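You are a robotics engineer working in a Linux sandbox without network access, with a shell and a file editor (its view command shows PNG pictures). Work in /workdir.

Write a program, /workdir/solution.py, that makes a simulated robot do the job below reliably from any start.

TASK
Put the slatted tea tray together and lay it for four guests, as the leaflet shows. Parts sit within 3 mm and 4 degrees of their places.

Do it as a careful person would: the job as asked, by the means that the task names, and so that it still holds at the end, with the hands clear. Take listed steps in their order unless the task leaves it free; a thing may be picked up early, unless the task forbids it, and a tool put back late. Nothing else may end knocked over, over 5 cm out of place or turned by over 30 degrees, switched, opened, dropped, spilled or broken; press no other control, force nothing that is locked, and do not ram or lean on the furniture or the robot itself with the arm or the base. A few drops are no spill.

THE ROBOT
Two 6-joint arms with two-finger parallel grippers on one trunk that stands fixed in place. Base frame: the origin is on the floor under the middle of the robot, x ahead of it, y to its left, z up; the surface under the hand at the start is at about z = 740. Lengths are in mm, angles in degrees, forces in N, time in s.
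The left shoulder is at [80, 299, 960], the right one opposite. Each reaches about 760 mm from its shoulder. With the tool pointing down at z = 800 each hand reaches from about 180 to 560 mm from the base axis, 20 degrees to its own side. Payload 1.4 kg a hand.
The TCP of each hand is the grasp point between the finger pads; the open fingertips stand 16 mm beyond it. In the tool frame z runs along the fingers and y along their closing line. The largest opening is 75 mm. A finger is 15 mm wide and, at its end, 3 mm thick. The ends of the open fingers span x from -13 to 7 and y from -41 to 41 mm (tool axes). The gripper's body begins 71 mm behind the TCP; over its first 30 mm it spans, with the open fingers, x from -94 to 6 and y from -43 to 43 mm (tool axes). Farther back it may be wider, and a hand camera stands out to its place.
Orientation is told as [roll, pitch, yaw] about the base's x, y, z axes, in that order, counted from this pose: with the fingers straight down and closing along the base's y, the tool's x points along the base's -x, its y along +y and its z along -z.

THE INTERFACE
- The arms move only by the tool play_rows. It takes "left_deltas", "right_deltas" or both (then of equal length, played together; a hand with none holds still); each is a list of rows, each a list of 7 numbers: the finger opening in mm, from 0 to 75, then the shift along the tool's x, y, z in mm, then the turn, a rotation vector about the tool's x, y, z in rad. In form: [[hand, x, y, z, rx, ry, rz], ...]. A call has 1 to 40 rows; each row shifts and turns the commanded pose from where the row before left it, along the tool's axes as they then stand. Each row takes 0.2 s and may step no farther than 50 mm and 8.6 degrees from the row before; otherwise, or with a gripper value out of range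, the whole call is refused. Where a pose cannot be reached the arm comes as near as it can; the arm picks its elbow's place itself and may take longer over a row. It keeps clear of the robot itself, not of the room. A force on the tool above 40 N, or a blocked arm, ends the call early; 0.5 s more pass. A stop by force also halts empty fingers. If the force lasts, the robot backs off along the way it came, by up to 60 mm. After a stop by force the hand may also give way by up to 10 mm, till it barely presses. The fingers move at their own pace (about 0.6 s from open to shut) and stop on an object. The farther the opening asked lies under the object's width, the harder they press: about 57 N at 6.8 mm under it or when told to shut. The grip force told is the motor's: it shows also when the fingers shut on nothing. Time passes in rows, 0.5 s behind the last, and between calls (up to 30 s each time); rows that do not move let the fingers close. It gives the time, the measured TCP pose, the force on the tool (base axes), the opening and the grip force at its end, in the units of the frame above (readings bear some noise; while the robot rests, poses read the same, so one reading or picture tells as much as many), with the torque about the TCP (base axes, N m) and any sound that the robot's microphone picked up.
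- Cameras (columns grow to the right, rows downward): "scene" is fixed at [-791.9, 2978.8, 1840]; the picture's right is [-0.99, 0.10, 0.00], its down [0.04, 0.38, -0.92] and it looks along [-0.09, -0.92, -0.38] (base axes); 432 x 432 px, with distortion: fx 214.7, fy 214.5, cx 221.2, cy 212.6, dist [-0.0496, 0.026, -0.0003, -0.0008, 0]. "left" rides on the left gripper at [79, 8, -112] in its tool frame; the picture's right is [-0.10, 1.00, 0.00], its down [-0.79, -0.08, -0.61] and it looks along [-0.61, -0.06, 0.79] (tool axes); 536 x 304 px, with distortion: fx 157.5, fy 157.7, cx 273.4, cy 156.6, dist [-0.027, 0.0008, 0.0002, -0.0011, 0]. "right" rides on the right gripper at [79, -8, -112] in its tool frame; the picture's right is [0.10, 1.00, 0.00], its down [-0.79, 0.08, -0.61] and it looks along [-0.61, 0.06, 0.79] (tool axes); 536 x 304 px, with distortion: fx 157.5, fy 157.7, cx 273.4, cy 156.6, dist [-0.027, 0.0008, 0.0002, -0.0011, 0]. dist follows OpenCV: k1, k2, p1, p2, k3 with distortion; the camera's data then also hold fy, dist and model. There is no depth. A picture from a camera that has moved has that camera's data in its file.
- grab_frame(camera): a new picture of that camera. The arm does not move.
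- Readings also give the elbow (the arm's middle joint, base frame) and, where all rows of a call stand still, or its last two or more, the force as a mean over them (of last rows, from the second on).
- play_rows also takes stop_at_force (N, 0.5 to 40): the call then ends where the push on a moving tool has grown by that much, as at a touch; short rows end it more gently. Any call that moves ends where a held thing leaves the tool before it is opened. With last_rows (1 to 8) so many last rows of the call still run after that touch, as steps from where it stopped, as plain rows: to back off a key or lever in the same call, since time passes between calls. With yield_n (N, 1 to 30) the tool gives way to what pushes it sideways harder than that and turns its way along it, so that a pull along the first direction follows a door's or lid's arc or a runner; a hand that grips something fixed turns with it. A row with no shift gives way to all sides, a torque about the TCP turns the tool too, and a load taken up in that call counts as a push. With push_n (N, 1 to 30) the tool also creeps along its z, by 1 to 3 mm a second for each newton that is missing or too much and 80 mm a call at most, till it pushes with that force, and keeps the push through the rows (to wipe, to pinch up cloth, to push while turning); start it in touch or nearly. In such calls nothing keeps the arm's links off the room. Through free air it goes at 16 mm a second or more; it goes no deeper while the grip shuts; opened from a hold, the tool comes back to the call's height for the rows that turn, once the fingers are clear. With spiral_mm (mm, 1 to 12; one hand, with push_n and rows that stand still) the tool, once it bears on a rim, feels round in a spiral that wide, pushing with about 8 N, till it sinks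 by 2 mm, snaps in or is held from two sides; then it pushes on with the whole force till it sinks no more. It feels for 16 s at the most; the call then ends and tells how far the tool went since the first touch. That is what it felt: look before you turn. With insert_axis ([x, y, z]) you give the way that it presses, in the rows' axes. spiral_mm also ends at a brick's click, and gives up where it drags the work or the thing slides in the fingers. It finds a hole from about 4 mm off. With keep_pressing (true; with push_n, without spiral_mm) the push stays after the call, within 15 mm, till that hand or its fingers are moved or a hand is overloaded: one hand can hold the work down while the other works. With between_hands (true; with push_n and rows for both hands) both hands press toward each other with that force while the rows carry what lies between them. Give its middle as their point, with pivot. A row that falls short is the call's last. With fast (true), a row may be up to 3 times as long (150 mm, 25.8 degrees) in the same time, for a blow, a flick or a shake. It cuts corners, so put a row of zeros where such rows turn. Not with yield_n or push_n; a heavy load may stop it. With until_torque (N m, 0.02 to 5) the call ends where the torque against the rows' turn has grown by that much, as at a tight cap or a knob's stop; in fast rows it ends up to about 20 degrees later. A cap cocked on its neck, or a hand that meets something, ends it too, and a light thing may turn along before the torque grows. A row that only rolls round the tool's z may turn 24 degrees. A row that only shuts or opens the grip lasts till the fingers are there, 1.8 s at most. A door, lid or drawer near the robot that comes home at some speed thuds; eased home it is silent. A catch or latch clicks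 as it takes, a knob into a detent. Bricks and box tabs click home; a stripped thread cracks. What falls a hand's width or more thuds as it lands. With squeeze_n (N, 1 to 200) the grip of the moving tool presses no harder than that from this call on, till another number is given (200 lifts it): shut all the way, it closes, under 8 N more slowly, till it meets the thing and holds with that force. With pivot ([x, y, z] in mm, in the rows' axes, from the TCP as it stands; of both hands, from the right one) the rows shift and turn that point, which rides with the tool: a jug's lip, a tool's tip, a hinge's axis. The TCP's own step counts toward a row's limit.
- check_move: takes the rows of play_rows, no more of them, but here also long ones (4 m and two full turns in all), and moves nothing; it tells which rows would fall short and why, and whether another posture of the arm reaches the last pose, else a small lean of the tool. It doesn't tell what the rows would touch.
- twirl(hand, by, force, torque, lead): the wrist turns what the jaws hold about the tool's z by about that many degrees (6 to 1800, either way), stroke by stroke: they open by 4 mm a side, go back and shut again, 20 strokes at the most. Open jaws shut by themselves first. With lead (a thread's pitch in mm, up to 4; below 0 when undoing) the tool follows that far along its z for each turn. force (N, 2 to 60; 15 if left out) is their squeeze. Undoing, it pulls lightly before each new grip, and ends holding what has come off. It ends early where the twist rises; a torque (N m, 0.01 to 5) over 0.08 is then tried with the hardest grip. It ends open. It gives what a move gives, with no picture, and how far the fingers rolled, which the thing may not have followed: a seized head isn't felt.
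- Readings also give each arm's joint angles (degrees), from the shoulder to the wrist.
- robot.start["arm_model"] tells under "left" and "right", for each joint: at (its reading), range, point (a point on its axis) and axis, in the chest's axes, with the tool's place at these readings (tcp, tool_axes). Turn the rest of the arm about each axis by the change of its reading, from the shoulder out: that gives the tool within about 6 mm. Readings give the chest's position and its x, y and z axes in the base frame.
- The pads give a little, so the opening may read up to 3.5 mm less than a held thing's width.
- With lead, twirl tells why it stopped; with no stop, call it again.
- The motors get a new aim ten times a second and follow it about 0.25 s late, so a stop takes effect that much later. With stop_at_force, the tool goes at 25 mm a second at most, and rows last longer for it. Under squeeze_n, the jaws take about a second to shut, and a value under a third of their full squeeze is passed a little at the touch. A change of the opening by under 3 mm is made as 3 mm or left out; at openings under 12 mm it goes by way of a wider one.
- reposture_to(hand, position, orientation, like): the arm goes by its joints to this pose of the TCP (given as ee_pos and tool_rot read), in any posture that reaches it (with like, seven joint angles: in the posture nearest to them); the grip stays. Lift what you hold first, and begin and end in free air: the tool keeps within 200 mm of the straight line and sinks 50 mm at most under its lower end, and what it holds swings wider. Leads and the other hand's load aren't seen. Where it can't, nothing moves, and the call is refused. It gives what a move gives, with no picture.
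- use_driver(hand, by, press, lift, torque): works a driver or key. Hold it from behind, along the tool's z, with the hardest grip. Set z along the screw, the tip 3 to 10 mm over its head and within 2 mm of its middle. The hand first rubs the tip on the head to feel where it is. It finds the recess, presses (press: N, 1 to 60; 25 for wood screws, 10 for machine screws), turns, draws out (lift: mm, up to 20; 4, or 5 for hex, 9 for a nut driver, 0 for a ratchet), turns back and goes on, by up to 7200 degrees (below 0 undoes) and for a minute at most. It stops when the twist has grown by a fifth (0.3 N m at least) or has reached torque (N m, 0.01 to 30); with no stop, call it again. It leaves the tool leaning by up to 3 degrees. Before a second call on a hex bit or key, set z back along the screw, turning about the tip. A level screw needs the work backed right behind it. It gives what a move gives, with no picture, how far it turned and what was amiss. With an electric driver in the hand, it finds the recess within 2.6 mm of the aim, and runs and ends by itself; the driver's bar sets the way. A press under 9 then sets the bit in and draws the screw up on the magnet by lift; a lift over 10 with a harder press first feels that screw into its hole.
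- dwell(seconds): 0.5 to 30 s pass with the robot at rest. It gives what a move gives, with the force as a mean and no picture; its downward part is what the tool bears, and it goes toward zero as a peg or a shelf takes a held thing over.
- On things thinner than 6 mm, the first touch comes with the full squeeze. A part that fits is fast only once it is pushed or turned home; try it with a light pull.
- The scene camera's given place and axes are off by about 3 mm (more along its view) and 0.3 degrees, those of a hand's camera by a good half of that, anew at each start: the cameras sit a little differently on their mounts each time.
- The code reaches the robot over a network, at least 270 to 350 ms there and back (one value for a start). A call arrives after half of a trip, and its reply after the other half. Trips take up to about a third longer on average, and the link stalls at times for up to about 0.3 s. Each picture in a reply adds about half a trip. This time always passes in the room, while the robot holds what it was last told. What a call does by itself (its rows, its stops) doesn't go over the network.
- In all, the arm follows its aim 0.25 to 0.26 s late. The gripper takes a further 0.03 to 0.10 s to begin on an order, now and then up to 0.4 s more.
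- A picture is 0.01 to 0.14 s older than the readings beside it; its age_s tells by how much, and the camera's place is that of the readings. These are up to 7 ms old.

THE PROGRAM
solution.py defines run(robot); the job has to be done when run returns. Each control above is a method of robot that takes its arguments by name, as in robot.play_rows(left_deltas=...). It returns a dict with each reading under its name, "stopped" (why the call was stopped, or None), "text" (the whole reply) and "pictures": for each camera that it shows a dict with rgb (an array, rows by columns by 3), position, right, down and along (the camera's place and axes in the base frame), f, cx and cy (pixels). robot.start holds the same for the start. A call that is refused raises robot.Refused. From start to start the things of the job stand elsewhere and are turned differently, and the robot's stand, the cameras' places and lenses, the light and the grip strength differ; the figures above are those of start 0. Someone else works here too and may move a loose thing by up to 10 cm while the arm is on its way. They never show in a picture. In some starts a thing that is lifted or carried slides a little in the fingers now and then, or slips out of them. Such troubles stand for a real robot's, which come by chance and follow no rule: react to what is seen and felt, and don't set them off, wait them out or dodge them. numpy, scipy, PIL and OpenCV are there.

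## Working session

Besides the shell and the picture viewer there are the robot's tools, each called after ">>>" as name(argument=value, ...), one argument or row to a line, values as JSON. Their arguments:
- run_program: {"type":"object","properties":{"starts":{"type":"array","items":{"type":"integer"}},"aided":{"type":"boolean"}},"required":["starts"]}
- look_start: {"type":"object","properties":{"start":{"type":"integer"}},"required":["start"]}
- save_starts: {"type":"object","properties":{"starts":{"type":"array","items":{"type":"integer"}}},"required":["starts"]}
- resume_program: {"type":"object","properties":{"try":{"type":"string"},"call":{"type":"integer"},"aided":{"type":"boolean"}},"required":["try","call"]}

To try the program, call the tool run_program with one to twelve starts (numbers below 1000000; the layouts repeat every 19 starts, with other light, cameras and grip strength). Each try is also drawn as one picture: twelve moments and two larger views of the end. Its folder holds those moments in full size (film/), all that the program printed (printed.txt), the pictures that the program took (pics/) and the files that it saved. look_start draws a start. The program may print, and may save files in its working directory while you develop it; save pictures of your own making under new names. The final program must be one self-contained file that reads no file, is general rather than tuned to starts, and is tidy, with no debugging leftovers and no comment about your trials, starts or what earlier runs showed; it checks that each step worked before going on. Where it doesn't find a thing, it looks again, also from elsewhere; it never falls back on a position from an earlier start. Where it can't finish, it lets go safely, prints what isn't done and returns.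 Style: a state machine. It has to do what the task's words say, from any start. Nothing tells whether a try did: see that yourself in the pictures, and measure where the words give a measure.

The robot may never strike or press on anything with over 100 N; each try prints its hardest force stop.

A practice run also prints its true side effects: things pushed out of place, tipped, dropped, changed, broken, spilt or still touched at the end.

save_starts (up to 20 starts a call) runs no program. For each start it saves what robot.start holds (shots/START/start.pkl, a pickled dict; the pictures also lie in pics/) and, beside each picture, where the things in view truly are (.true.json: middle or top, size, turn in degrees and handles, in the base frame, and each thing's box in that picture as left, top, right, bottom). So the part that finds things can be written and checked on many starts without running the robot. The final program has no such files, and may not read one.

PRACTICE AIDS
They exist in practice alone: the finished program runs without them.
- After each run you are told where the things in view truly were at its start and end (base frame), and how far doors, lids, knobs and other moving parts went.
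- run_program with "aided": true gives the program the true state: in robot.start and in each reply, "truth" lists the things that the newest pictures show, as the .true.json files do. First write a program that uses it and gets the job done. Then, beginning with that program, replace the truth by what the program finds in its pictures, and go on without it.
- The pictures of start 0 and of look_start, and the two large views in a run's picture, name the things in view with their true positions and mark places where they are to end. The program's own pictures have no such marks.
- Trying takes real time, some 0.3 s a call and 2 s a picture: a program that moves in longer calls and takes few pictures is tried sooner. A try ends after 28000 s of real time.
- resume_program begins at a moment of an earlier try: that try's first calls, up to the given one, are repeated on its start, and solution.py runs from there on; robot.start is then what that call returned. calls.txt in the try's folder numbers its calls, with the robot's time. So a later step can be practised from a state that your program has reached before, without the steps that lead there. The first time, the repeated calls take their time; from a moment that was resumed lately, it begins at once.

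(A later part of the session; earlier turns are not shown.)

```bash
cd /workdir; cat src/e_world.py
```

```text
# ------------------------------------------------------------------------------------------------------------- world

SEATED = np.array([0, 0, 0.2, 0.15, 0.15, 0])
LOOSE = np.array([6, 6, 2.5, 4, 4, 6.0])
SCALE_DOUBT = 0.008
KIT_RADIUS = 780.0
LEAFLET_HEIGHT, LEAFLET_SLOPE, LEAFLET_MARGIN = 270.0, 2.0, 18.0
MAP_CORNER, MAP_SIZE, CELL, GRID = np.array([0.0, -1100.0]), np.array([1100, 2200]), 10, 2


def cells_under(points, size):
    return tuple(np.moveaxis(((points[..., :2] - MAP_CORNER) / size).astype(int).clip(0, MAP_SIZE // size - 1), -1, 0))


def relief(parts):
    """A fine map of how high the table and these parts on it stand."""
    heights = np.full(MAP_SIZE // GRID, TABLE, np.float32)
    for part in parts:
        if not isinstance(part.parent, Hand):
            points = apply(part.pose, part.shape.skin if lean(part.pose) < 30 else part.shape.surface)
            np.maximum.at(heights, cells_under(points, GRID), points[:, 2])
    return heights


def differ(shape, A, B, shift, angle):
    """Whether two poses of a shape lie more than a shift or an angle apart."""
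    change = inverse(A) @ B
    return length(change[:3, 3]) > shift or max(lean(change), abs(heading(change)) if shape.period else 0) > angle


def carry_over(T):
    """Turns a small motion of a frame into that of a frame which sits at T in it."""
    back = T[:3, :3].T
    return np.block([[back, -np.radians(back @ np.cross(np.eye(3), T[:3, 3]))], [np.zeros((3, 3)), back]])


class Part:
    """A part lies on the table (no parent), sits on another part, or is in a hand."""

    def __init__(self, shape, slot):
        self.shape, self.slot = shape, slot
        self.parent, self.local = None, None
        self.hits = self.misses = 0
        self.in_view = self.covered = self.cramped = False

    @property
    def pose(self):
        if self.local is None:
            raise Trouble(f"it is not known where the {self.shape.name} is")
        return self.local if self.parent is None else self.parent.pose @ self.local

    @property
    def middle(self):
        return apply(self.pose, self.shape.middle[None])[0]

    @property
    def resting(self):
        """The pose, upright unless the part clearly leans."""
        return upright(self.pose) if lean(self.pose) < 6 else self.pose

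    @property
    def stands_on_table(self):
        return self.parent is None and abs(self.local[2, 3] - TABLE) < 2 and lean(self.local) < 2

    @property
    def astray(self):
        """Whether the part leans, or lies on something other than the table."""
        return self.pose[2, 3] > TABLE + 5 or lean(self.pose) > 6

    @property
    def fallen(self):
        return lean(self.pose) > 45

    @property
    def lost(self):
        return self.local is None or self.misses >= 1


class World:
    """A Kalman filter over the arms' errors and the parts' poses, and a map of where the table is bare."""

    def __init__(self, hands):
        n = len(ARM_ERRORS)
        self.hands = hands
        for i, hand in enumerate(hands):
            hand.slot, hand.parent = slice(n * i, n * i + n), None
        shapes = [shape for shape in SHAPES for _ in range(shape.count)]
        self.parts = [Part(shape, slice(2 * n + 6 * i, 2 * n + 6 * i + 6)) for i, shape in enumerate(shapes)]
        self.covariance = np.diag(np.r_[ARM_ERRORS, ARM_ERRORS, np.zeros(6 * len(shapes))] ** 2)
        self.frame = self.parts[0]
        cells = (np.moveaxis(np.indices(MAP_SIZE // CELL), 0, -1) + 0.5) * CELL + MAP_CORNER
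        self.cells = np.dstack([cells, np.full(cells.shape[:2], TABLE)])
        self.bare, self.white = np.zeros((2, *cells.shape[:2]), int)
        self.occupied = np.zeros(cells.shape[:2], bool)

    def of(self, shape):
        return [part for part in self.parts if part.shape is shape]

    def known(self):
        return [part for part in self.parts if part.local is not None]

    def load_on(self, base):
        """The lid or sieve that sits on a vessel, if there is one."""
        return next((part for part in self.known() if part.parent is base and not part.lost), None)

    def is_capped(self, base):
        """Whether a lid or sieve, on a vessel or just over it, hides its best edges."""
        return any(isinstance(base.shape, part.shape.covers) and length(part.middle - base.middle) < 90 and not part.lost
                   for part in self.known() if part.shape is not SLAT)

    def among_kit(self, points):
        """Which points are near enough to the frame not to belong to other work on the table."""
        if self.frame.lost or self.frame.hits < 2:
            return np.ones(points.shape[:-1], bool)
        return length((points - self.frame.middle)[..., :2]) < KIT_RADIUS

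    # ---- the filter

    def motion(self, thing):
        """How a part or a hand moves, in its own axes, per unit of the filter's state."""
        J = np.zeros((6, len(self.covariance)))
        if isinstance(thing, Hand):
            J[:, thing.slot] = thing.sensitivity()
        elif thing is not None:
            J = carry_over(thing.local) @ self.motion(thing.parent)
            J[:, thing.slot] += np.eye(6)
        return J

    def relative_motion(self, parts, hand):
        back, own = inverse(hand.pose), self.motion(hand)
        return np.vstack([self.motion(part) - carry_over(back @ part.pose) @ own for part in parts])

    def blur(self, part, spread):
        """Add doubt to a part's pose: in its own axes or, while it is held, in those of the tool."""
        A = carry_over(part.local if isinstance(part.parent, Hand) else np.eye(4)) * spread
        self.covariance[part.slot, part.slot] += A @ A.T

    def forget(self, part, axes, spread):
        rows = np.arange(part.slot.start, part.slot.stop)[axes]
        self.covariance[rows, :] = self.covariance[:, rows] = 0
        self.covariance[rows, rows] = np.square(spread)

    def attach(self, part, parent):
        """Let a part move with another parent from now on."""
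        local = part.pose if parent is None else inverse(parent.pose) @ part.pose
        change = np.eye(len(self.covariance))
        change[part.slot] = self.motion(part) - carry_over(local) @ self.motion(parent)
        self.covariance = change @ self.covariance @ change.T
        part.parent, part.local = parent, local

    def seat(self, part, height):
        """Take it that a part stands upright at this height over its parent."""
        part.local = flat(*part.local[:2, 3], height, heading(part.local))
        self.forget(part, [2, 3, 4], SEATED[2:5])

    def drop(self, part):
        """Take it that a part has fallen, and lies somewhere under where it was."""
        part.parent, part.local, part.misses = None, flat(*part.pose[:2, 3], TABLE, heading(part.pose)), 1
        self.forget(part, np.arange(6), SEATED + (15, 15, 0, 0, 0, 10))

    def age(self, hand):
        """An arm's wandering error fades and renews itself as the arm moves."""
        if hand.travelled:
            kept, rows = np.exp(-0.03 - hand.travelled / 40), np.arange(hand.slot.start, hand.slot.stop)[WANDER]
            self.covariance[rows, :] *= kept
            self.covariance[:, rows] *= kept
            self.covariance[rows, rows] += (1 - kept ** 2) * ARM_ERRORS[WANDER] ** 2
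            hand.errors[WANDER] *= kept
            hand.travelled = 0.0

    def absorb(self, hand, pairs):
        """Update the filter by sightings of parts."""
        parts, n = [part for part, _ in pairs], 6 * len(pairs)
        information, pull = np.zeros((n, n)), np.zeros(n)
        for i, (part, s) in enumerate(pairs):
            ray, own = np.r_[s.eye, 0, 0, 0], slice(6 * i, 6 * i + 6)
            bias = np.diag(np.r_[[length(s.eye) / 900] * 3, [min(1.0, 20 / max(part.shape.half))] * 3] ** 2)
            damping = np.linalg.inv(np.eye(6) + s.information @ (bias + np.outer(ray, ray) * SCALE_DOUBT ** 2))
            information[own, own], pull[own] = damping @ s.information, damping @ s.pull
        x = np.zeros(len(self.covariance))
        for _ in range(3):
            A, back = self.relative_motion(parts, hand), inverse(hand.camera)
            miss = np.concatenate([difference(s.seen, back @ part.pose) for part, s in pairs])
            gain = self.covariance @ A.T @ np.linalg.inv(np.eye(n) + information @ A @ self.covariance @ A.T)
            step = gain @ (pull + information @ (A @ x - miss)) - x
            x += step
            for other in self.hands:
                other.errors += step[other.slot]
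            for part in self.known():
                part.local = part.local @ nudge(step[part.slot])
        self.covariance -= gain @ information @ A @ self.covariance
        self.covariance = (self.covariance + self.covariance.T) / 2

    # ---- looking

    def look(self, hand, shot=None, fallen=None):
        """Take a picture, follow the known parts in it, and search it for the lost ones, but for a kind that may have fallen over."""
        picture = hand.picture(shot)
        self.age(hand)
        for part in self.known():
            part.in_view = False
            self.blur(part, (0.3, 0.1, 0.3, 0.25, 0.5, 0.25) if part.parent is hand else (0.04, 0.04, 0, 0, 0, 0.03))
        self.track(hand, picture, fallen)
        self.weed()
        for shapes in ((SLAT, PAN, FRAME), (TEAPOT, PITCHER, SIEVE, CUP, LID)):
            self.search(hand, picture, [shape for shape in shapes if shape is not fallen])
        self.map_table(hand, picture)
        picture.camera = hand.camera
        return picture

    def scene(self, hand, but=()):
        back = inverse(hand.camera)
        return [(part.shape, back @ part.pose) for part in self.known() if part not in but and not part.lost]

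    def fit(self, hand, picture, parts, extra=0.0):
        A, back = self.relative_motion(parts, hand), inverse(hand.camera)
        covariance = A @ self.covariance @ A.T + np.diag(np.resize(SEATED * 2 + 0.25 + extra, len(A)) ** 2)
        return align(picture, [(part.shape, back @ part.pose) for part in parts], covariance, self.scene(hand, parts))

    def track(self, hand, picture, fallen):
        back = inverse(hand.camera)
        middles = {part: (back @ part.pose)[:3, 3] for part in self.known()
                   if not part.covered and not (part.lost and part.shape is fallen and part.parent is None)}
        parts = [part for part, at in middles.items() if length(at) < 330 + 5 * max(part.shape.half) and length(at) < 750
                 and at[2] > 0.3 * length(at) - max(part.shape.half)]
        if not parts:
            return
        pairs = list(zip(parts, self.fit(hand, picture, parts)))
        if self.frame in parts and self.refit_frame(hand, picture, dict(pairs)[self.frame]):
            pairs = list(zip(parts, self.fit(hand, picture, parts)))
        good = [(part, s) for part, s in pairs if s.good and (not part.lost or s.share > 0.3 and s.agreement > 0.72)]
        if good:
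            self.absorb(hand, good)
        for part, s in pairs:
            if (part, s) not in good and s.amount > 10 and s.share > 0.25:
                spread = LOOSE * (1, 1, 0, 0, 0, 1) if part.stands_on_table else LOOSE
                wide, = self.fit(hand, picture, [part], spread)
                if wide.good and wide.support > 0.5 and wide.agreement > 0.75 and (wide.share > 0.45 or part.parent is hand):
                    self.blur(part, spread)
                    self.absorb(hand, [(part, wide)])
                    good.append((part, wide))
                elif s.agreement > 0.7 and not part.lost:
                    self.absorb(hand, [(part, s)])
                    good.append((part, s))
                elif s.share > 0.4 and s.amount > 14 and part.parent is not hand:
                    self.count_miss(part, s)
            if part.parent is hand and part not in dict(good):
                good += self.find_in_hand(hand, picture, part)
        for part, s in good:
            part.hits, part.misses, part.in_view, part.sighting = part.hits + 1, 0, True, s
            if isinstance(part.parent, Part):
                part.parent.misses = 0

    def refit_frame(self, hand, picture, s):
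        """The frame's edges run close side by side, so a poor fit may have taken one for another. Returns whether it had."""
        if s.good and s.amount > 30 and s.agreement < 0.85:
            wide, = self.fit(hand, picture, [self.frame], LOOSE * (0.6, 0.6, 1, 0.2, 0.2, 0.3))
            if wide.good and wide.agreement > max(0.85, s.agreement + 0.1):
                self.blur(self.frame, (1, 1, 0, 0, 0, 0.3))
                self.absorb(hand, [(self.frame, wide)])
                return True
        return False

    def count_miss(self, part, s):
        """A picture that should show a part does not. Outlines are faint in flat views, and a part that has been put in
        its place is not given up at once."""
        steepness = s.eye[2] / length(s.eye)
        faint = s.inside > (0.5 if part.fallen else 0.35 if steepness < 0.42 else 1) or self.is_capped(part) and s.agreement > 0.25
        if steepness > (0.5 if part.parent else 0.3) and not faint:
            part.misses += 0.5 if part.parent else 1

    def weed(self):
        """Give up parts that are far from the kit and, of two that have come to follow the same thing, the less seen."""
        for part in self.known():
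            if part.parent is None and not self.among_kit(part.middle):
                part.local, part.in_view = None, False
        for a, b in permutations(self.parts, 2):
            if a.shape is b.shape and not a.lost and b.local is not None and b.parent is None:
                if length(a.middle - b.middle) < 9 and (a.parent or a.hits >= b.hits):
                    b.local, b.in_view = None, False

    def compare(self, hand, picture, part, options, spread=LOOSE / 2):
        """Sightings of a part at some poses in the tool's axes, and a score for each."""
        others, covariance = self.scene(hand, [part]), np.diag(spread) ** 2
        tries = [align(picture, [(part.shape, inverse(hand.mount) @ option)], covariance, others)[0] for option in options]
        return tries, np.array([s.good * (s.agreement + 0.3 * s.support) * s.amount / (s.amount + 3) for s in tries])

    def find_in_hand(self, hand, picture, part, options=None):
        """Try other poses for a held part: by default, those after a slide in the fingers and a swing between them."""
        if options is None:
            down = -hand.pose[2, :3]
            options = [pose(slide * down) @ pose((0, 0, 8), turn(1, swing)) @ flat(0, 0, -8) @ part.local
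                       for slide in np.arange(0, 0.7 * part.shape.height + 1, 8) for swing in range(-45, 46, 15)]
        tries, scores = self.compare(hand, picture, part, options, LOOSE / 1.5)
        s = tries[scores.argmax()]
        if scores.max() < 0.8:
            return []
        part.local = hand.mount @ s.seen
        self.blur(part, LOOSE)
        self.absorb(hand, [(part, s)])
        return [(part, s)]

    def check_heading(self, hand, picture, part):
< truncated lines 305-320 >
...])
            for colour, mask in masks.items():
                if colour in (COLOUR[shape.contrast], "wood") or shape is SLAT:
                    picture.paint(mask, apply(seen, solid), int(shape is not SLAT or colour in ("yellow", "wood")))
        return {colour: cv2.dilate(mask, np.ones((7, 7), np.uint8)) > 0 for colour, mask in masks.items()}

    def guesses(self, hand, picture, shape, patch):
        """Poses at which a shape might make a patch; an oblong's y axis points away from the robot."""
        camera = hand.camera
        rays = picture.rays(cv2.convexHull(cv2.findNonZero(patch))[:, 0]) @ camera[:3, :3].T
        for level in self.levels(shape, camera[:3, 3], rays.mean(0)) if rays[:, 2].max() < -0.2 else ():
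            ground = camera[:3, 3] + rays * (level + shape.waist - camera[2, 3]) / rays[:, 2:]
            (x, y), sides, angle = cv2.minAreaRect(ground[:, :2].astype(np.float32))
            short, long = np.array(sorted(sides)) / 2 / sorted(shape.half)
            if not (0.45 < long < 2.6 and 0.5 < short < 2.0) or length(np.array([x, y]) - camera[:2, 3]) > 620:
                continue
            if shape.period == 180:
                yaws = [(angle + 90 * ((sides[0] > sides[1]) != (shape.half[0] > shape.half[1]))) % 180 - 180]
            else:
                yaws = np.arange(0, 360, 30) if shape.period else [0.0]
                depth = cv2.distanceTransform(np.pad(patch, 1), cv2.DIST_L2, 5)[1:-1, 1:-1]
                ray = camera[:3, :3] @ picture.rays(np.argwhere(depth > 0.8 * depth.max()).mean(0)[None, ::-1])[0]
                x, y, _ = camera[:3, 3] + ray * (level + shape.waist - camera[2, 3]) / ray[2]
            yield from (flat(x, y, level, yaw) for yaw in yaws)

    def levels(self, shape, eye, ray):
        """The heights at which a part seen along this ray may stand."""
        if shape is not FRAME and self.frame.local is not None:
            spot = apply(inverse(self.frame.pose), (eye + ray * (TABLE + FRAME.height + shape.waist - eye[2]) / ray[2])[None])[0]
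            if (np.abs(spot[:2]) < np.array(FRAME.half) + 10).all():
                return TABLE, TABLE + FRAME.floor + 1, TABLE + FRAME.ledge_top, TABLE + FRAME.height
        return TABLE,

    def candidates(self, hand, picture, shape, expected):
        """Sightings of an upright shape in the patches of its colour that no known part accounts for, with score and level."""
        colour = COLOUR[shape.contrast]
        mask = (picture.colours[colour] & ~expected[colour] & (picture.blind == 0)).astype(np.uint8)
        mask = cv2.morphologyEx(cv2.morphologyEx(mask, cv2.MORPH_CLOSE, np.ones((2, 2))), cv2.MORPH_OPEN, np.ones((3, 3)))
        guesses = [guess for patch in pieces(mask) for guess in self.guesses(hand, picture, shape, patch)]
        guesses += [raised(base.pose, base.shape.height - shape.plug) for base in self.known()
                    if shape in (SIEVE, LID) and base.in_view and isinstance(base.shape, shape.covers)]
        back, others, own = inverse(hand.camera), self.scene(hand), self.motion(hand)
        for guess in guesses:
            A = carry_over(inverse(hand.pose) @ guess) @ own
            doubt = np.sqrt(np.diag(A @ self.covariance @ A.T)).clip(0, 15)
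            spread = np.r_[9, 9, doubt[2] + 0.5, doubt[3:5] + 0.3, 4 if shape.period == 180 else 12]
            s, = align(picture, [(shape, back @ guess)], np.diag(spread) ** 2, others)
            if s.good and s.share > 0.55 and s.agreement > 0.72 and s.inside > 0.55 and s.outside < 0.35:
                yield s.agreement + 0.1 * s.share, s, guess[2, 3]

    def search(self, hand, picture, shapes):
        shapes = [shape for shape in shapes if any(part.lost and part.parent is not hand for part in self.of(shape))]
        if not shapes:
            return
        expected, pairs = self.expected(hand, picture), []
        found = [candidate for shape in shapes for candidate in self.candidates(hand, picture, shape, expected)]
        for _, s, level in sorted(found, key=lambda candidate: -candidate[0]):
            at = hand.camera @ s.fitted
            gaps = {part: length(part.middle - apply(at, s.shape.middle[None])[0]) for part in self.known()}
            free = [part for part in self.of(s.shape) if part.lost and part.parent is not hand
                    and (part.parent is None or gaps.get(part, 0) < 100)]
            rivals = [part for part, gap in gaps.items() if gap < (12 if s.shape is SLAT else 27) and not part.lost
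                      and (part.shape is s.shape or part.shape.period != 180)]
            if not free or rivals or not self.among_kit(at[:3, 3]) or any(s.overlaps(other) for _, other in pairs):
                continue
            part = min(free, key=lambda p: gaps.get(p, 150))
            part.parent, part.local = None, flat(*at[:2, 3], level, heading(at))
            self.forget(part, np.arange(6), SEATED + (60, 60, 0, 0, 0, 15) if level == TABLE else LOOSE * (10, 10, 2, 1, 1, 2))
            part.hits, part.misses, part.in_view, part.sighting = 1, 0, True, s
            pairs.append((part, s))
        if pairs:
            self.absorb(hand, pairs)

    def locate(self, part, hand, pictures):
        """Find a lost part, however it lies, in some pictures; failing that, keep the best clue to where it is."""
        if not part.lost or part is self.frame:
            return
        evidence = Evidence(self, part.shape, pictures)
        clues = evidence.clues()
        if not len(clues):
            return
        merit, T = evidence.best_pose(clues)
        if merit < 0.8:
            part.parent, part.local = None, flat(*clues[0, :2], TABLE)
            return
        if part.shape is not SLAT and abs(T[2, 2]) > 0.95:
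            T = T @ pose(part.shape.middle) @ nudge(np.r_[0, 0, 0, np.degrees(np.cross(UP, T[2, :3]) * T[2, 2])]) @ pose(-part.shape.middle)
        part.parent, part.local, part.hits, part.misses = hand, inverse(hand.pose) @ T, len(pictures), 0
        self.forget(part, np.arange(6), 2.5 * np.r_[1, 1, 1, part.shape.wobble])
        self.attach(part, None)
        if not part.astray:
            self.seat(part, TABLE)

    def map_table(self, hand, picture):
        """Count, for each cell of the table, how often it showed bare wood or something white and unknown."""
        for part in self.known():
            if part.in_view and part.hits > 1 and part.parent is None:
                self.occupied[cells_under(apply(part.pose, part.shape.skin[::9]), CELL)] = True
        if sum(part.in_view for part in self.known()) < 3:
            return
        Q = apply(inverse(hand.camera), self.cells.reshape(-1, 3))
        pixels = picture.project(Q)
        clear = picture.shows(Q) & (length(Q) < min(800, 3.3 * (hand.camera[2, 3] - TABLE)))
        clear &= ~picture.lookup(self.expected(hand, picture)["wood"], pixels)
        wood = cv2.erode(cv2.medianBlur(picture.colours["wood"].astype(np.uint8), 5), np.ones((3, 3))) > 0
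        self.bare += (clear & picture.lookup(wood, pixels)).reshape(self.bare.shape)
        self.white += (clear & picture.lookup(picture.pale, pixels)).reshape(self.bare.shape)

    def leaflet(self, margin):
        """How high the leaflet may stand over each cell: it is white, stands behind the frame and leans back."""
        spots = apply(inverse(self.frame.pose), self.cells) if self.frame.local is not None else 0 * self.cells
        white = (spots[..., 1] > 200) & (self.white > self.bare) & (cv2.dilate(self.occupied.astype(np.uint8), np.ones((3, 3))) == 0)
        for operation, size in ((cv2.MORPH_OPEN, 3), (cv2.MORPH_CLOSE, 7), (cv2.MORPH_OPEN, 9)):
            white = cv2.morphologyEx(white.astype(np.uint8), operation, np.ones((size, size)))
        near = (white > 0) & (np.abs(spots[..., 0]) < 350)
        if not near.any():
            return white * np.float32(LEAFLET_HEIGHT)
        depths = [spots @ turn(2, angle)[:, 1] for angle in range(-30, 31, 2)]
        depth = max((depth - depth[near].min() for depth in depths), key=lambda depth: np.exp(-depth[near] / 20).sum())
        rise = np.where(depth > -15, LEAFLET_SLOPE * np.maximum(depth + margin, 0), np.inf)
        return (cv2.dilate(white, np.ones((3, 3))) * np.minimum(rise, LEAFLET_HEIGHT)).astype(np.float32)

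    def table(self):
        return cv2.morphologyEx(((self.bare > self.white) | self.occupied).astype(np.uint8), cv2.MORPH_CLOSE, np.ones((3, 3))) > 0

    def work_area(self):
        """The cells of bare table among the places where parts have been seen."""
        hull = np.zeros(self.bare.shape, np.uint8)
        cv2.fillConvexPoly(hull, cv2.convexHull(np.argwhere(self.occupied)[:, ::-1].astype(np.int32)), 1)
        return (cv2.dilate(hull, np.ones((11, 11))) > 0) & self.table()


class Evidence:
    """What some pictures of the table say together about where a missing part lies, at whatever lean."""

    def __init__(self, world, shape, pictures):
        self.shape, self.parts = shape, [part for part in world.known() if not part.lost]
        self.heights, self.table, self.rng = relief(self.parts), world.table() & world.among_kit(world.cells), np.random.default_rng(0)
        self.views = [(picture, *self.votes(picture)) for picture in pictures]
        self.body = shape.surface[:100]

    def votes(self, picture):
        """For each pixel: whether it speaks for the part or against it, and how far off the known things are."""
        colour = COLOUR[self.shape.contrast]
        depths = np.full((2, *picture.blind.shape), 9999, np.float32)
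        for part in self.parts:
            Q = apply(inverse(picture.camera) @ part.pose, np.vstack([part.shape.skin, part.shape.surface]))
            Q = Q[Q[:, 2] > 20]
            column, row = np.clip(picture.project(Q).round(), 0, picture.size - 1).astype(int).T
            np.minimum.at(depths[int(COLOUR[part.shape.contrast] == colour)], (row, column), length(Q))
        unlike, alike = cv2.erode(depths[0], np.ones((3, 3))), cv2.erode(depths[1], np.ones((5, 5)))
        votes = np.where(picture.colours[colour], alike >= unlike, -1) * (picture.blind == 0)
        return np.pad(cv2.blur(votes.astype(np.float32), (3, 3))[1:-1, 1:-1], 1), np.minimum(unlike, alike)

    def at(self, points):
        """The votes for some points; the background beyond the table has none to give."""
        total = -2.0 * len(self.views) * (points[..., 2] < self.heights[cells_under(points, GRID)] - 2)
        for picture, votes, depths in self.views:
            eye, Q = picture.camera[:3, 3], apply(inverse(picture.camera), points)
            pixels = picture.project(Q)
            ground = eye + (points - eye) * (eye[2] - TABLE) / np.maximum(eye[2] - points[..., 2:], 1)
            seen = (Q[..., 2] > 20) & (length(Q) < picture.lookup(depths, pixels) + 5)
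            total += seen * np.minimum(picture.lookup(votes, pixels), self.table[cells_under(ground, CELL)])
        return total

    def clues(self):
        """The points in space that most pictures speak for, the best one first."""
        points = [np.zeros((1, 3))]
        for picture, votes, _ in self.views:
            rays = picture.rays(self.rng.permutation(np.argwhere(votes > 0.6))[:3000, ::-1]) @ picture.camera[:3, :3].T
            rays = rays[rays[:, 2] < -0.4]
            drops = TABLE + self.rng.uniform(0, 120, (12, len(rays), 1)) - picture.camera[2, 3]
            points.append((picture.camera[:3, 3] + rays * drops / rays[:, 2:]).reshape(-1, 3))
        points = np.vstack(points)
        votes = self.at(points)
        return points[np.argsort(-votes)[:min(300, (votes > max(0.7, 0.6 * votes.max())).sum())]]

    def scores(self, T):
        points = apply(T, self.shape.extremes), apply(T, self.body)
        gap = np.minimum(*((p[..., 2] - self.heights[cells_under(p, GRID)]).min(-1) for p in points))
        return self.at(points[1]).mean(-1) - 0.04 * np.abs(gap) - 9 * (lean(T) > self.shape.most_lean)

    def rough_poses(self, clues, at_rest):
        """Unlike poses in which the part takes in the clues, lies on something and keeps out of what is seen to be empty:
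        either as it would rest on a level top, or at any lean."""
        yaw, roll = self.rng.uniform(0, 360, (2, 4000))
        leans = self.rng.choice(self.shape.rests, 4000) if at_rest else self.rng.uniform(0, self.shape.most_lean, 4000)
        R, middle = turn(2, yaw) @ turn(0, leans) @ turn(2, roll), pose(self.shape.middle)
        T = pose(self.rng.choice(clues, len(R)) - (R @ self.rng.choice(self.body, len(R))[..., None])[..., 0], R)
        order = np.argsort(-self.scores(T))
        T = T[np.concatenate([order[leans[order] // 45 == band][:12] for band in range(5)])]
        for spread in np.geomspace(6, 1, 16):
            steps = self.rng.normal(0, spread, (len(T), 16, 6)) * (self.rng.random((len(T), 16, 6)) < 0.5)
            steps[:, 0] = 0
            steps[..., 3:] = steps[..., 5:] * T[:, None, 2, :3] * self.shape.wobble[2] if at_rest else steps[..., 3:] * self.shape.wobble
            tries = T[:, None] @ middle @ nudge(steps.reshape(-1, 6)).reshape(-1, 16, 4, 4) @ inverse(middle)
            scores = self.scores(tries)
            T, scores = tries[np.arange(len(T)), scores.argmax(1)], scores.max(1)
        chosen = []
        for i in np.argsort(-scores):
            if scores[i] > max(0.4 * scores.max(), 0) and all(differ(self.shape, T[i], other, 10, 18) for other in chosen):
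                chosen.append(T[i])
        return chosen[:9]

    def best_pose(self, clues):
        """The pose of most merit; a lip or a spout hardly shows in the rough poses, so it is tried all round."""
        def best(poses):
            return max(map(self.refined, poses), key=lambda fit: fit[0], default=(0, None))

        merit, T = best(self.rough_poses(clues, True) + self.rough_poses(clues, False))
        return best(T @ flat(0, 0, 0, np.arange(0, 360, 20))) if merit and self.shape.period == 360 else (merit, T)

    def refined(self, T):
        """The pose near by whose outline best fits all pictures, and its merit, which is less where it looks unsteady."""
        for spread in (3.0, 1.5, 0.7):
            doubt = np.diag(spread * np.r_[1, 1, 1, self.shape.wobble]) ** 2
            information, pull, found, amount = np.linalg.inv(doubt), np.zeros(6), 0.0, 15.0
            for picture, _, _ in self.views:
                back = inverse(picture.camera)
                s, = align(picture, [(self.shape, back @ T)], doubt, [(part.shape, back @ part.pose) for part in self.parts])
                information += s.information
                pull += s.pull + s.information @ difference(back @ T, s.seen)
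                found, amount = found + s.agreement * s.amount, amount + s.amount
            T = T @ nudge(np.linalg.solve(information, pull))
        unsteady = min(18, *np.abs(lean(T) - self.shape.rests))
        return found / amount + 0.4 * self.scores(T) / len(self.views) - 0.006 * unsteady, T
```

```bash
cd /workdir; ls runs/029_start116; grep -n -i "pitcher" runs/029_start116/trace.txt | head -60; echo; awk '/def check_heading/,/^$/' runs/029_start116/solution.py; cat src/z_dev.py
```

```text
calls.txt
film
film.png
log.pkl
pics
printed.txt
solution.py
trace.txt
226:   608s reach pitcher left fam 0 at [459.6 -78.6 740.2] lean 0 tilt 20 to ('pitcher', array([400.3, 280. ]))

    def check_heading(self, hand, picture, part):
        """From close by, make sure of which way a lip or a spout points."""
        if part.shape.period == 360 and part.in_view and part.shape.opens_to(part.sighting.eye):
            turns = flat(0, 0, 0, np.arange(0, 360, 15))
            tries, scores = self.compare(hand, picture, part, inverse(hand.pose) @ part.pose @ turns, (0.7, 0.7, 0.7, 0.7, 0.7, 6))
            if scores.max() > max(1.02, scores[[-1, 0, 1]].max() + 0.06):
                part.local = part.local @ turns[scores.argmax()]
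                self.forget(part, [5], 10)
                self.absorb(hand, [(part, tries[scores.argmax()])])



# ---- dev hooks
import pickle, time as _time, traceback, builtins
_trace=[]
def print(*a):
    if not _trace: _trace.append(open('trace.txt','w'))
    builtins.print(*a,file=_trace[0],flush=True)
    if str(a[0]).startswith(('SUMMARY','Traceback')): builtins.print(*a)
np.set_printoptions(linewidth=220, suppress=True, precision=1)
_NAME={'clay teapot':TEAPOT,'clay teapot lid':LID,'tasting cup':CUP,'tea pitcher':PITCHER,'tea sieve':SIEVE,'slat':SLAT,'drip pan':PAN,'tea tray frame':FRAME}
class _Rec:
    def __init__(s,robot): s.r=robot;s.Refused=robot.Refused;s.start=robot.start;s.log=[];s.n=0;s.truth=robot.start.get('truth');s.t=0
    def __getattr__(s,name):
        def call(**k):
            try: o=getattr(s.r,name)(**k)
            except s.Refused as e: s.log.append((name,k,str(e)));print('   REFUSED',name,e);raise
            s.n+=1;s.t=o.get('time',s.t)
            if name=='grab_frame': s.truth=o.get('truth')
            s.log.append((name,k,{a:({c:{x:y for x,y in p.items() if x!='rgb'} for c,p in b.items()} if a=='pictures' else b) for a,b in o.items()}))
            extra=[l for l in o['text'].split('\n') if not l.startswith(('time','left_','right_','chest')) and 'joints allow' not in l and 'stops so far' not in l] if name!='grab_frame' else []
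            if extra: print('   TEXT',s.n,extra)
            return o
        return call
def _truth_of(rec,part,ref=None):
    ts=[t for t in rec.truth or [] if _NAME.get(t['name']) is part.shape]
    if not ts or part.local is None: return None
    t=min(ts,key=lambda t:length(np.array(t['centre'][:2])-part.pose[:2,3]))
    return t if length(np.array(t['centre'][:2])-part.pose[:2,3])<35 else None
def _rel(rec,job):
    p,st=job.part,job.stop
    if p is None or p.local is None: return ''
    s=''
    if st is not None and (st.base is None or st.base.local is not None) and length((off:=inverse(st.pose)@p.pose)[:2,3])<30:
        s=f" est {off[:3,3]} yaw {wrap(heading(off),p.shape.period or 1e-9):.1f} lean {lean(off):.1f}"
        t,b=_truth_of(rec,p),st.base and _truth_of(rec,st.base)
        if t and b:
            by=b['yaw']+(180 if st.base.shape is FRAME and abs(wrap(b['yaw']-heading(st.base.pose)))>90 else 0)
            o=inverse(flat(*b['centre'][:2],b['centre'][2]-st.base.shape.height/2,by)@st.place)@flat(*t['centre'][:2],t['centre'][2]-p.shape.height/2,t['yaw'])
            s+=f" TRUE {o[:3,3]} yaw {wrap(heading(o),p.shape.period or 1e-9):.1f} tilt {t.get('tilt')}"
    if job.hand and job.grip is not None and p.parent is not job.hand:
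        if job._state in('reach','grasp'): s+=f" grasp {difference(job.hand.pose,job.grasp_pose())}"
    if p.parent is job.hand: s+=f" inhand {difference(job.grips.held[job.grip],inverse(p.local))}"
    if job._state in('reach','grasp','recover','search','check') and (t:=_truth_of(rec,p)): s+=f" M{p.middle} L{lean(p.pose):.0f} T{t['centre']} {t['yaw']} {t['tilt']}"
    return s
def run(robot):
    if not all(k in robot.start.get('pictures',{}) for k in('left','right')):
        pics={k:(o:=robot.grab_frame(camera=k))['pictures'][k] for k in('left','right')};robot.start={**robot.start,**o,'pictures':pics}
    rec=_Rec(robot);job=Job(rec);job._state='';job._tr=job._n=0;looks=[];look=job.world.look
    def logged(hand,shot=None,fallen=None):
        t0=_time.time();pic=look(hand,shot,fallen);W=job.world;p=job.part
        looks.append(dict(n=0 if shot else rec.n,side=hand.side,state=job._state,cam=hand.camera,mount=hand.mount,width=hand.width,truth=rec.truth,parts=[(q.shape.name,q.pose,q.in_view,q.lost) for q in W.known()]))
        sg=getattr(p,'sighting',None)
        print(f"   {looks[-1]['n']:4d} {hand.side[0]} see {sum(q.in_view for q in W.parts):2d}{'F' if W.frame.in_view else ' '}",'' if p is None else f"{'P%.2f'%sg.agreement if p.in_view else '--'}",[q.shape.name for q in W.known() if q.lost] or '',_rel(rec,job))
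        return pic
    job.world.look=logged
    for name in 'survey choose confirm search reach grasp carry put_aside set_aside set_down let_go check inspect finish recover give_up feel_in'.split():
        def wrapped(f=getattr(job,name),name=name):
            job._state=name;info='';job._n+=1;job._tr+=name=='recover'
            if name=='reach':
                G=job.grips.held[job.grip];info=f"{job.goal.name} {job.hand.side} fam {(GRIPS[job.part.shape]+[None]*5+PINCHES[job.part.shape]).index(job.grips)} at {job.part.pose[:3,3]} lean {lean(job.part.pose):.0f} tilt {180-lean(job.part.pose@G):.0f} to {job.stop and (job.stop.name,job.stop.pose[:2,3])}"
            if name in('carry','check'): info=f'width {job.hand.width}'
            if name not in('choose','let_go'): print(f'{rec.t:6.0f}s {name} {info}')
            return f()
        wrapped.__name__=name;setattr(job,name,wrapped)
    if 'DEV' in globals(): DEV(job,rec)
    try: job.run()
    except Exception: print(traceback.format_exc())
    finally:
        pickle.dump(dict(log=rec.log,looks=looks,start={k:v for k,v in robot.start.items() if k!='pictures'},bare=job.world.bare,white=job.world.white),open('log.pkl','wb'))
        print('SUMMARY',f'troubles {job._tr} states {job._n}',[(g.name,g.tries) for g in job.goals if g.tries!=1],'undone',[g.name for g in job.goals if not g.done])
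```

```bash
cd /workdir; sed -n 220,262p runs/029_start116/trace.txt | cut -c1-220; echo; grep -n -A12 "def check_heading" src/e_world.py; grep -n -B1 -A8 "opens_to" src/b_shapes.py; grep -n "check_heading" runs/029_start116/solution.py; grep -n -A8 "def opens_to" runs/029_start116/solution.py; tail -20 runs/029_start116/trace.txt | cut -c1-200
```

```text
    393 l see  9F P0.77   est [-0.1 -0.7 15.5] yaw -0.2 lean 0.3 TRUE [ 1.  0. 15.] yaw 0.0 tilt 0 inhand [-0.1 -0.2 -0.5 -0.1 -0.1 -0.2]
    396 l see  9F P0.79   est [-0.2  0.5 17.4] yaw -0.0 lean 0.2 TRUE [ 1.  1. 17.] yaw 0.0 tilt 1 inhand [-0.1 -0.1 -0.5 -0.  -0.3 -0.2]
    398 l see  9F P1.00   est [-0.2 -1.2  0.7] yaw -0.1 lean 0.2 TRUE [ 0. -1.  0.] yaw 0.0 tilt 0 inhand [-0.1 -0.1 -0.6 -0.1 -0.4 -0.2]
   604s check width 32.0
    402 l see  9F P1.00   est [-0.8 -0.9  1.3] yaw -0.1 lean 0.8 TRUE [ 0. -1.  0.] yaw 0.0 tilt 0 M[363.7 241.5 783.8] L1 T[369.0, 250.0, 782.0] 90.0 0
    404 l see 10F P1.00   est [-0.8 -0.9  1.6] yaw -0.1 lean 1.1 TRUE [ 0. -1.  0.] yaw 0.0 tilt 0 M[363.7 241.6 784.1] L1 T[369.0, 250.0, 782.0] 90.0 0
   608s reach pitcher left fam 0 at [459.6 -78.6 740.2] lean 0 tilt 20 to ('pitcher', array([400.3, 280. ]))
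    406 l see  3  P0.89   grasp [37.6 -0.6 96.2  0.8  1.5  0.6] M[459.7 -78.4 773.2] L0 T[472.0, -67.0, 773.0] -78.0 0
   613s grasp 
    408 l see  3  P0.91   grasp [20.2  2.1 56.4  0.1 -0.  -0.1] M[459.9 -78.4 773.2] L0 T[472.0, -67.0, 773.0] -78.0 0
    411 l see  3  P0.93   grasp [22.7  0.5 61.1  0.2 -0.1  0.1] M[459.9 -78.4 773.2] L0 T[472.0, -67.0, 773.0] -78.0 0
    414 l see  3  P0.92   grasp [22.6 -0.  61.9 -0.  -0.   0.2] M[460.  -78.4 773.2] L0 T[472.0, -67.0, 773.0] -78.0 0
    417 l see  3  P0.90   grasp [17.4 -0.2 54.4 -0.1 -0.4  0.2] M[460.  -78.4 773.2] L0 T[472.0, -67.0, 773.0] -78.0 0
    419 l see  3  P0.80   grasp [-0.9 -0.8 -1.7 -0.1 -0.3  0.1] M[460.  -78.5 773.1] L0 T[472.0, -67.0, 773.0] -78.0 0
   634s carry width 55.6
    422 l see  3  P0.57   inhand [ 2.6  0.1  4.4 -0.  -0.3  0.3]
    424 l see  7F --   est [-3.9  0.6 25.9] yaw -0.7 lean 0.9 TRUE [-3.  1. 26.] yaw -27.0 tilt 3 inhand [ 2.6  0.1  4.4 -0.  -0.3  0.3]
   641s set_down 
    426 l see  7F --   est [-0.3  0.4  6.1] yaw 0.2 lean 0.3 TRUE [0. 1. 6.] yaw -26.0 tilt 3 inhand [ 2.6  0.1  4.4 -0.1 -0.3  0.3]
    428 l see  7F --   est [-0.  -0.6  0.5] yaw -0.1 lean 0.1 TRUE [0. 0. 1.] yaw -26.0 tilt 3 inhand [ 2.6  0.1  4.4 -0.  -0.3  0.3]
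   654s check width 64.8
    432 l see 10F P0.86   est [-0.8 -0.4 -0. ] yaw -0.2 lean 0.0 TRUE [-1.  0.  0.] yaw -26.0 tilt 0 M[400.9 279.3 821.3] L0 T[405.0, 289.0, 821.0] 64.0 0
    434 l see 10F P0.83   est [-0.7 -0.4 -0. ] yaw -1.1 lean 0.0 TRUE [-1.  0.  0.] yaw -26.0 tilt 0 M[400.9 279.4 821.3] L0 T[405.0, 289.0, 821.0] 64.0 0
   658s reach teapot left fam 1 at [467.2 840.1 740.1] lean 0 tilt 54 to ('table', array([335., 675.]))
    436 l see  1  P0.83   grasp [46.6 -0.8 38.1 -0.4 -0.1  0. ] M[467.5 840.4 768.6] L0 T[462.0, 853.0, 768.0] -55.0 0
   664s grasp 
    438 l see  1  P0.72   grasp [11.2 -2.8 11.1 -0.1 -0.4  0.1] M[467.8 840.4 768.6] L0 T[462.0, 853.0, 768.0] -55.0 0
    441 l see  1  P0.73   grasp [25.   0.4 12.  -0.   0.9  0.4] M[467.7 840.5 768.6] L0 T[462.0, 853.0, 768.0] -55.0 0
    444 l see  1  P0.68   grasp [19.   0.3 10.3 -0.2  0.9  0.1] M[467.8 840.5 768.6] L0 T[462.0, 853.0, 768.0] -55.0 0
    447 l see  1  P0.73   grasp [16.2  0.3 10.8  0.1 -0.1 -0. ] M[467.8 840.6 768.6] L0 T[462.0, 853.0, 768.0] -55.0 0
    449 l see  1  P0.69   grasp [ 0.2  0.2  0.8  0.1 -0.2 -0.1] M[467.8 840.6 768.6] L0 T[462.0, 853.0, 768.0] -55.0 0
   684s carry width 38.4
    452 l see  1  P0.74   inhand [-7.5 -0.9  1.3  0.8 -2.6  1.2]
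    454 l see  3  P0.74   est [ 3.6 -5.6 21.3] yaw -0.1 lean 1.9 inhand [-7.3 -0.8  1.1  0.9 -3.1  1.1]
   689s set_aside 
    456 l see  2  P0.72   est [ 1.7 -2.6  5.5] yaw 0.0 lean 1.0 inhand [-6.9 -0.5  0.9  1.2 -3.6  1. ]
    459 l see  3  P0.71   est [-1.2 -1.8  5.9] yaw 0.4 lean 1.0 inhand [-6.7 -0.4  0.8  1.4 -4.   0.8]
    462 l see  3  P0.68   est [-0.2 -0.6  7.8] yaw 0.1 lean 0.5 inhand [-6.6 -0.3  0.7  1.5 -4.2  0.8]
    464 l see  3  P0.76   est [-2.4  5.   3.1] yaw 0.0 lean 2.0 inhand [-7.  -0.5  0.9  1.4 -3.7  1.2]
   705s check width 51.2
    468 l see  3  P0.76   est [-1.7  5.8  0. ] yaw 0.8 lean 0.1 M[339.2 679.4 768.5] L0 T[336.0, 687.0, 768.0] -57.0 0
    470 l see  3  P0.93   est [-1.6  5.5  0.1] yaw 1.0 lean 0.2 M[339.  679.1 768.6] L0 T[336.0, 687.0, 768.0] -57.0 0
   708s reach teapot left fam 0 at [339.  679.2 740.1] lean 0 tilt 0 to ('teapot', array([403., 400.]))

304:    def check_heading(self, hand, picture, part):
305-        """From close by, make sure of which way a lip or a spout points."""
306-        if part.shape.period == 360 and part.in_view and part.shape.opens_to(part.sighting.eye):
307-            turns = flat(0, 0, 0, np.arange(0, 360, 15))
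308-            tries, scores = self.compare(hand, picture, part, inverse(hand.pose) @ part.pose @ turns, (0.7, 0.7, 0.7, 0.7, 0.7, 6))
309-            best = scores.argmax() if scores.max() > scores[0] + 0.06 else 0
310-            turned = heading(inverse(part.pose) @ hand.camera @ tries[best].fitted)
311-            if scores[best] > 1.02 and abs(turned) > 4:
312-                part.local = part.local @ flat(0, 0, 0, turned)
313-                self.forget(part, [5], 10)
314-                self.absorb(hand, [(part, tries[best])])
315-
316-    def expected(self, hand, picture):
121-        E[own, CONTRAST] = BRIGHT
122:        return E[~own | self.opens_to(eye)]
123-
124:    def opens_to(self, eye):
125-        return eye[2] - self.height > 0.15 * length(eye)
126-
127-    def flanks(self, E, eye):
128-        return E[~self.backs(E, eye)]
129-
130-
131-class Frame(Shape):
132-    name, half, height, waist, period, contrast = "frame", (136, 88), 48, 24, 180, DARK_RED
--
204-        border = self.flanks(np.vstack([self.body.outline(eye, CLAY), outer_edge(self.mouth, 1.3, eye, CLAY), *bars]), eye)
205:        return np.vstack([border, tube(self.mouth, 1.3, eye, -1, (0.7, 0, 0))]) if self.opens_to(eye) else border
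206-
207-
208-class Pitcher(Shape):
209-    name, half, height, waist, period, contrast = "pitcher", (32, 28), 66, 36, 360, GREEN
210-    body = Lathe((19, 0), (22.4, 6), (26.6, 14), (28.1, 22), (26.9, 34), (25.5, 48), (24.6, 57), (25.5, 66))
211-    mouth, rests = loop(lambda angle: 24.3 + 6.1 * np.exp(-(angle / 17) ** 2), 66.3, 56), (0, 94, 180)
212-
213-    def distance(self, P):
--
218-        return np.vstack([self.flanks(self.body.outline(eye, GREEN), eye), self.rim(self.mouth, 1.2, eye),
219:                          inner[(inner[:, POINT][:, :2] @ unit(eye[:2]) > -5) & self.opens_to(eye)]])
220-
221-
222-class Sieve(Shape):
223-    name, half, height, waist, contrast, covers, plug = "sieve", (29, 29), 26, 25, STEEL, Pitcher, 14
224-    body = Lathe((16, 0), (19, 13.5), (27.5, 14.5), (29, 26))
225-    mouth, rests = loop(28.6, 26.3, 44), (0, 50, 180)
226-
227-    def distance(self, P):
--
243-    def outline(self, eye, up):
244:        if not self.opens_to(eye):
245-            return self.flanks(np.vstack([outer_edge(self.brim, 1.2, eye, CLAY), self.body.outline(eye, CLAY)]), eye)
246-        ray = unit(eye - (0, 0, 23))
247-        across = unit(np.cross(UP, ray))
248-        angle = np.radians(np.linspace(-60, 60, 7))[:, None]
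249-        outward = np.cos(angle) * np.cross(across, ray) + np.sin(angle) * across
250-        return np.vstack([tube(self.brim, 1.2, eye, 1, CLAY), edges((0, 0, 23) + 7 * outward, np.cross(ray, outward), outward, DARK)])
251-
252-
1192:    def check_heading(self, hand, picture, part):
1928:            self.world.check_heading(hand, self.world.look(hand), part)
2054:            self.world.check_heading(hand, self.world.look(hand), part)
219:    def opens_to(self, eye):
220-        return eye[2] - self.height > 0.15 * length(eye)
221-
222-    def flanks(self, E, eye):
223-        return E[~self.backs(E, eye)]
224-
225-
226-class Frame(Shape):
227-    name, half, height, waist, period, contrast = "frame", (136, 88), 48, 24, 180, DARK_RED
  1228s reach cup 4 left fam 0 at [458.9  73.1 740. ] lean 0 tilt 0 to ('cup 4', array([317.9, 248.8]))
    817 l see  9F P1.00   grasp [-0.7 -0.4 61.3 -0.3  0.3 -0.5] M[460.8  73.2 756. ] L0 T[471.0, 84.0, 756.0] 113.0 0
  1233s grasp 
    819 l see  6F P1.00   grasp [ 1.   1.5 20.2 -0.2  0.2  0.1] M[461.   73.2 756.1] L0 T[471.0, 84.0, 756.0] 113.0 0
    821 l see  5F P1.00   grasp [ 0.2  0.2  0.5 -0.2 -0.2  0.1] M[461.2  73.1 756.1] L0 T[471.0, 84.0, 756.0] 113.0 0
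  1244s carry width 46.0
    824 l see  7F P1.00   inhand [ 1.2  0.1  3.8 -0.1  0.7 -0. ]
    826 l see  9F P1.00   est [-0.5 -4.4 23. ] yaw -0.0 lean 0.6 TRUE [-1. -4. 24.] yaw 0.0 tilt 1 inhand [ 1.   0.1  4.  -0.3  1.1 -0. ]
  1252s set_down 
    828 l see  9F P1.00   est [-0.6 -0.3  5.5] yaw 0.0 lean 0.4 TRUE [-1.  0.  6.] yaw 0.0 tilt 1 inhand [ 0.9  0.1  4.  -0.3  1.1 -0. ]
    830 l see  9F P1.00   est [-0.7 -0.4 -0.2] yaw -0.0 lean 0.2 TRUE [0. 0. 0.] yaw 0.0 tilt 0 inhand [ 0.9  0.1  4.2 -0.4  1.5 -0.1]
  1261s check width 56.0
    834 l see  9F P1.00   est [-1.2 -0.3  0. ] yaw -0.0 lean 0.0 TRUE [-1.  0.  0.] yaw 0.0 tilt 0 M[317.5 250.  804.9] L0 T[323.0, 258.0, 804.0] -30.0 0
    836 l see  9F P1.00   est [-1.3 -0.2  0. ] yaw -0.0 lean 0.0 TRUE [-1.  0.  0.] yaw 0.0 tilt 0 M[317.6 250.1 804.9] L0 T[323.0, 258.0, 804.0] -30.0 0
  1264s inspect 
    838 l see 15F P0.97   est [-1.3 -0.1  0. ] yaw -0.0 lean 0.0 TRUE [-1.  0.  0.] yaw 0.0 tilt 0
    840 l see 15F P1.00   est [-1.3 -0.2  0. ] yaw -0.0 lean 0.0 TRUE [-1.  0.  0.] yaw 0.0 tilt 0
  1273s finish 
The tray is laid.
SUMMARY troubles 2 states 193 [('cup 1', 2), ('cup 3', 2)] undone []
```

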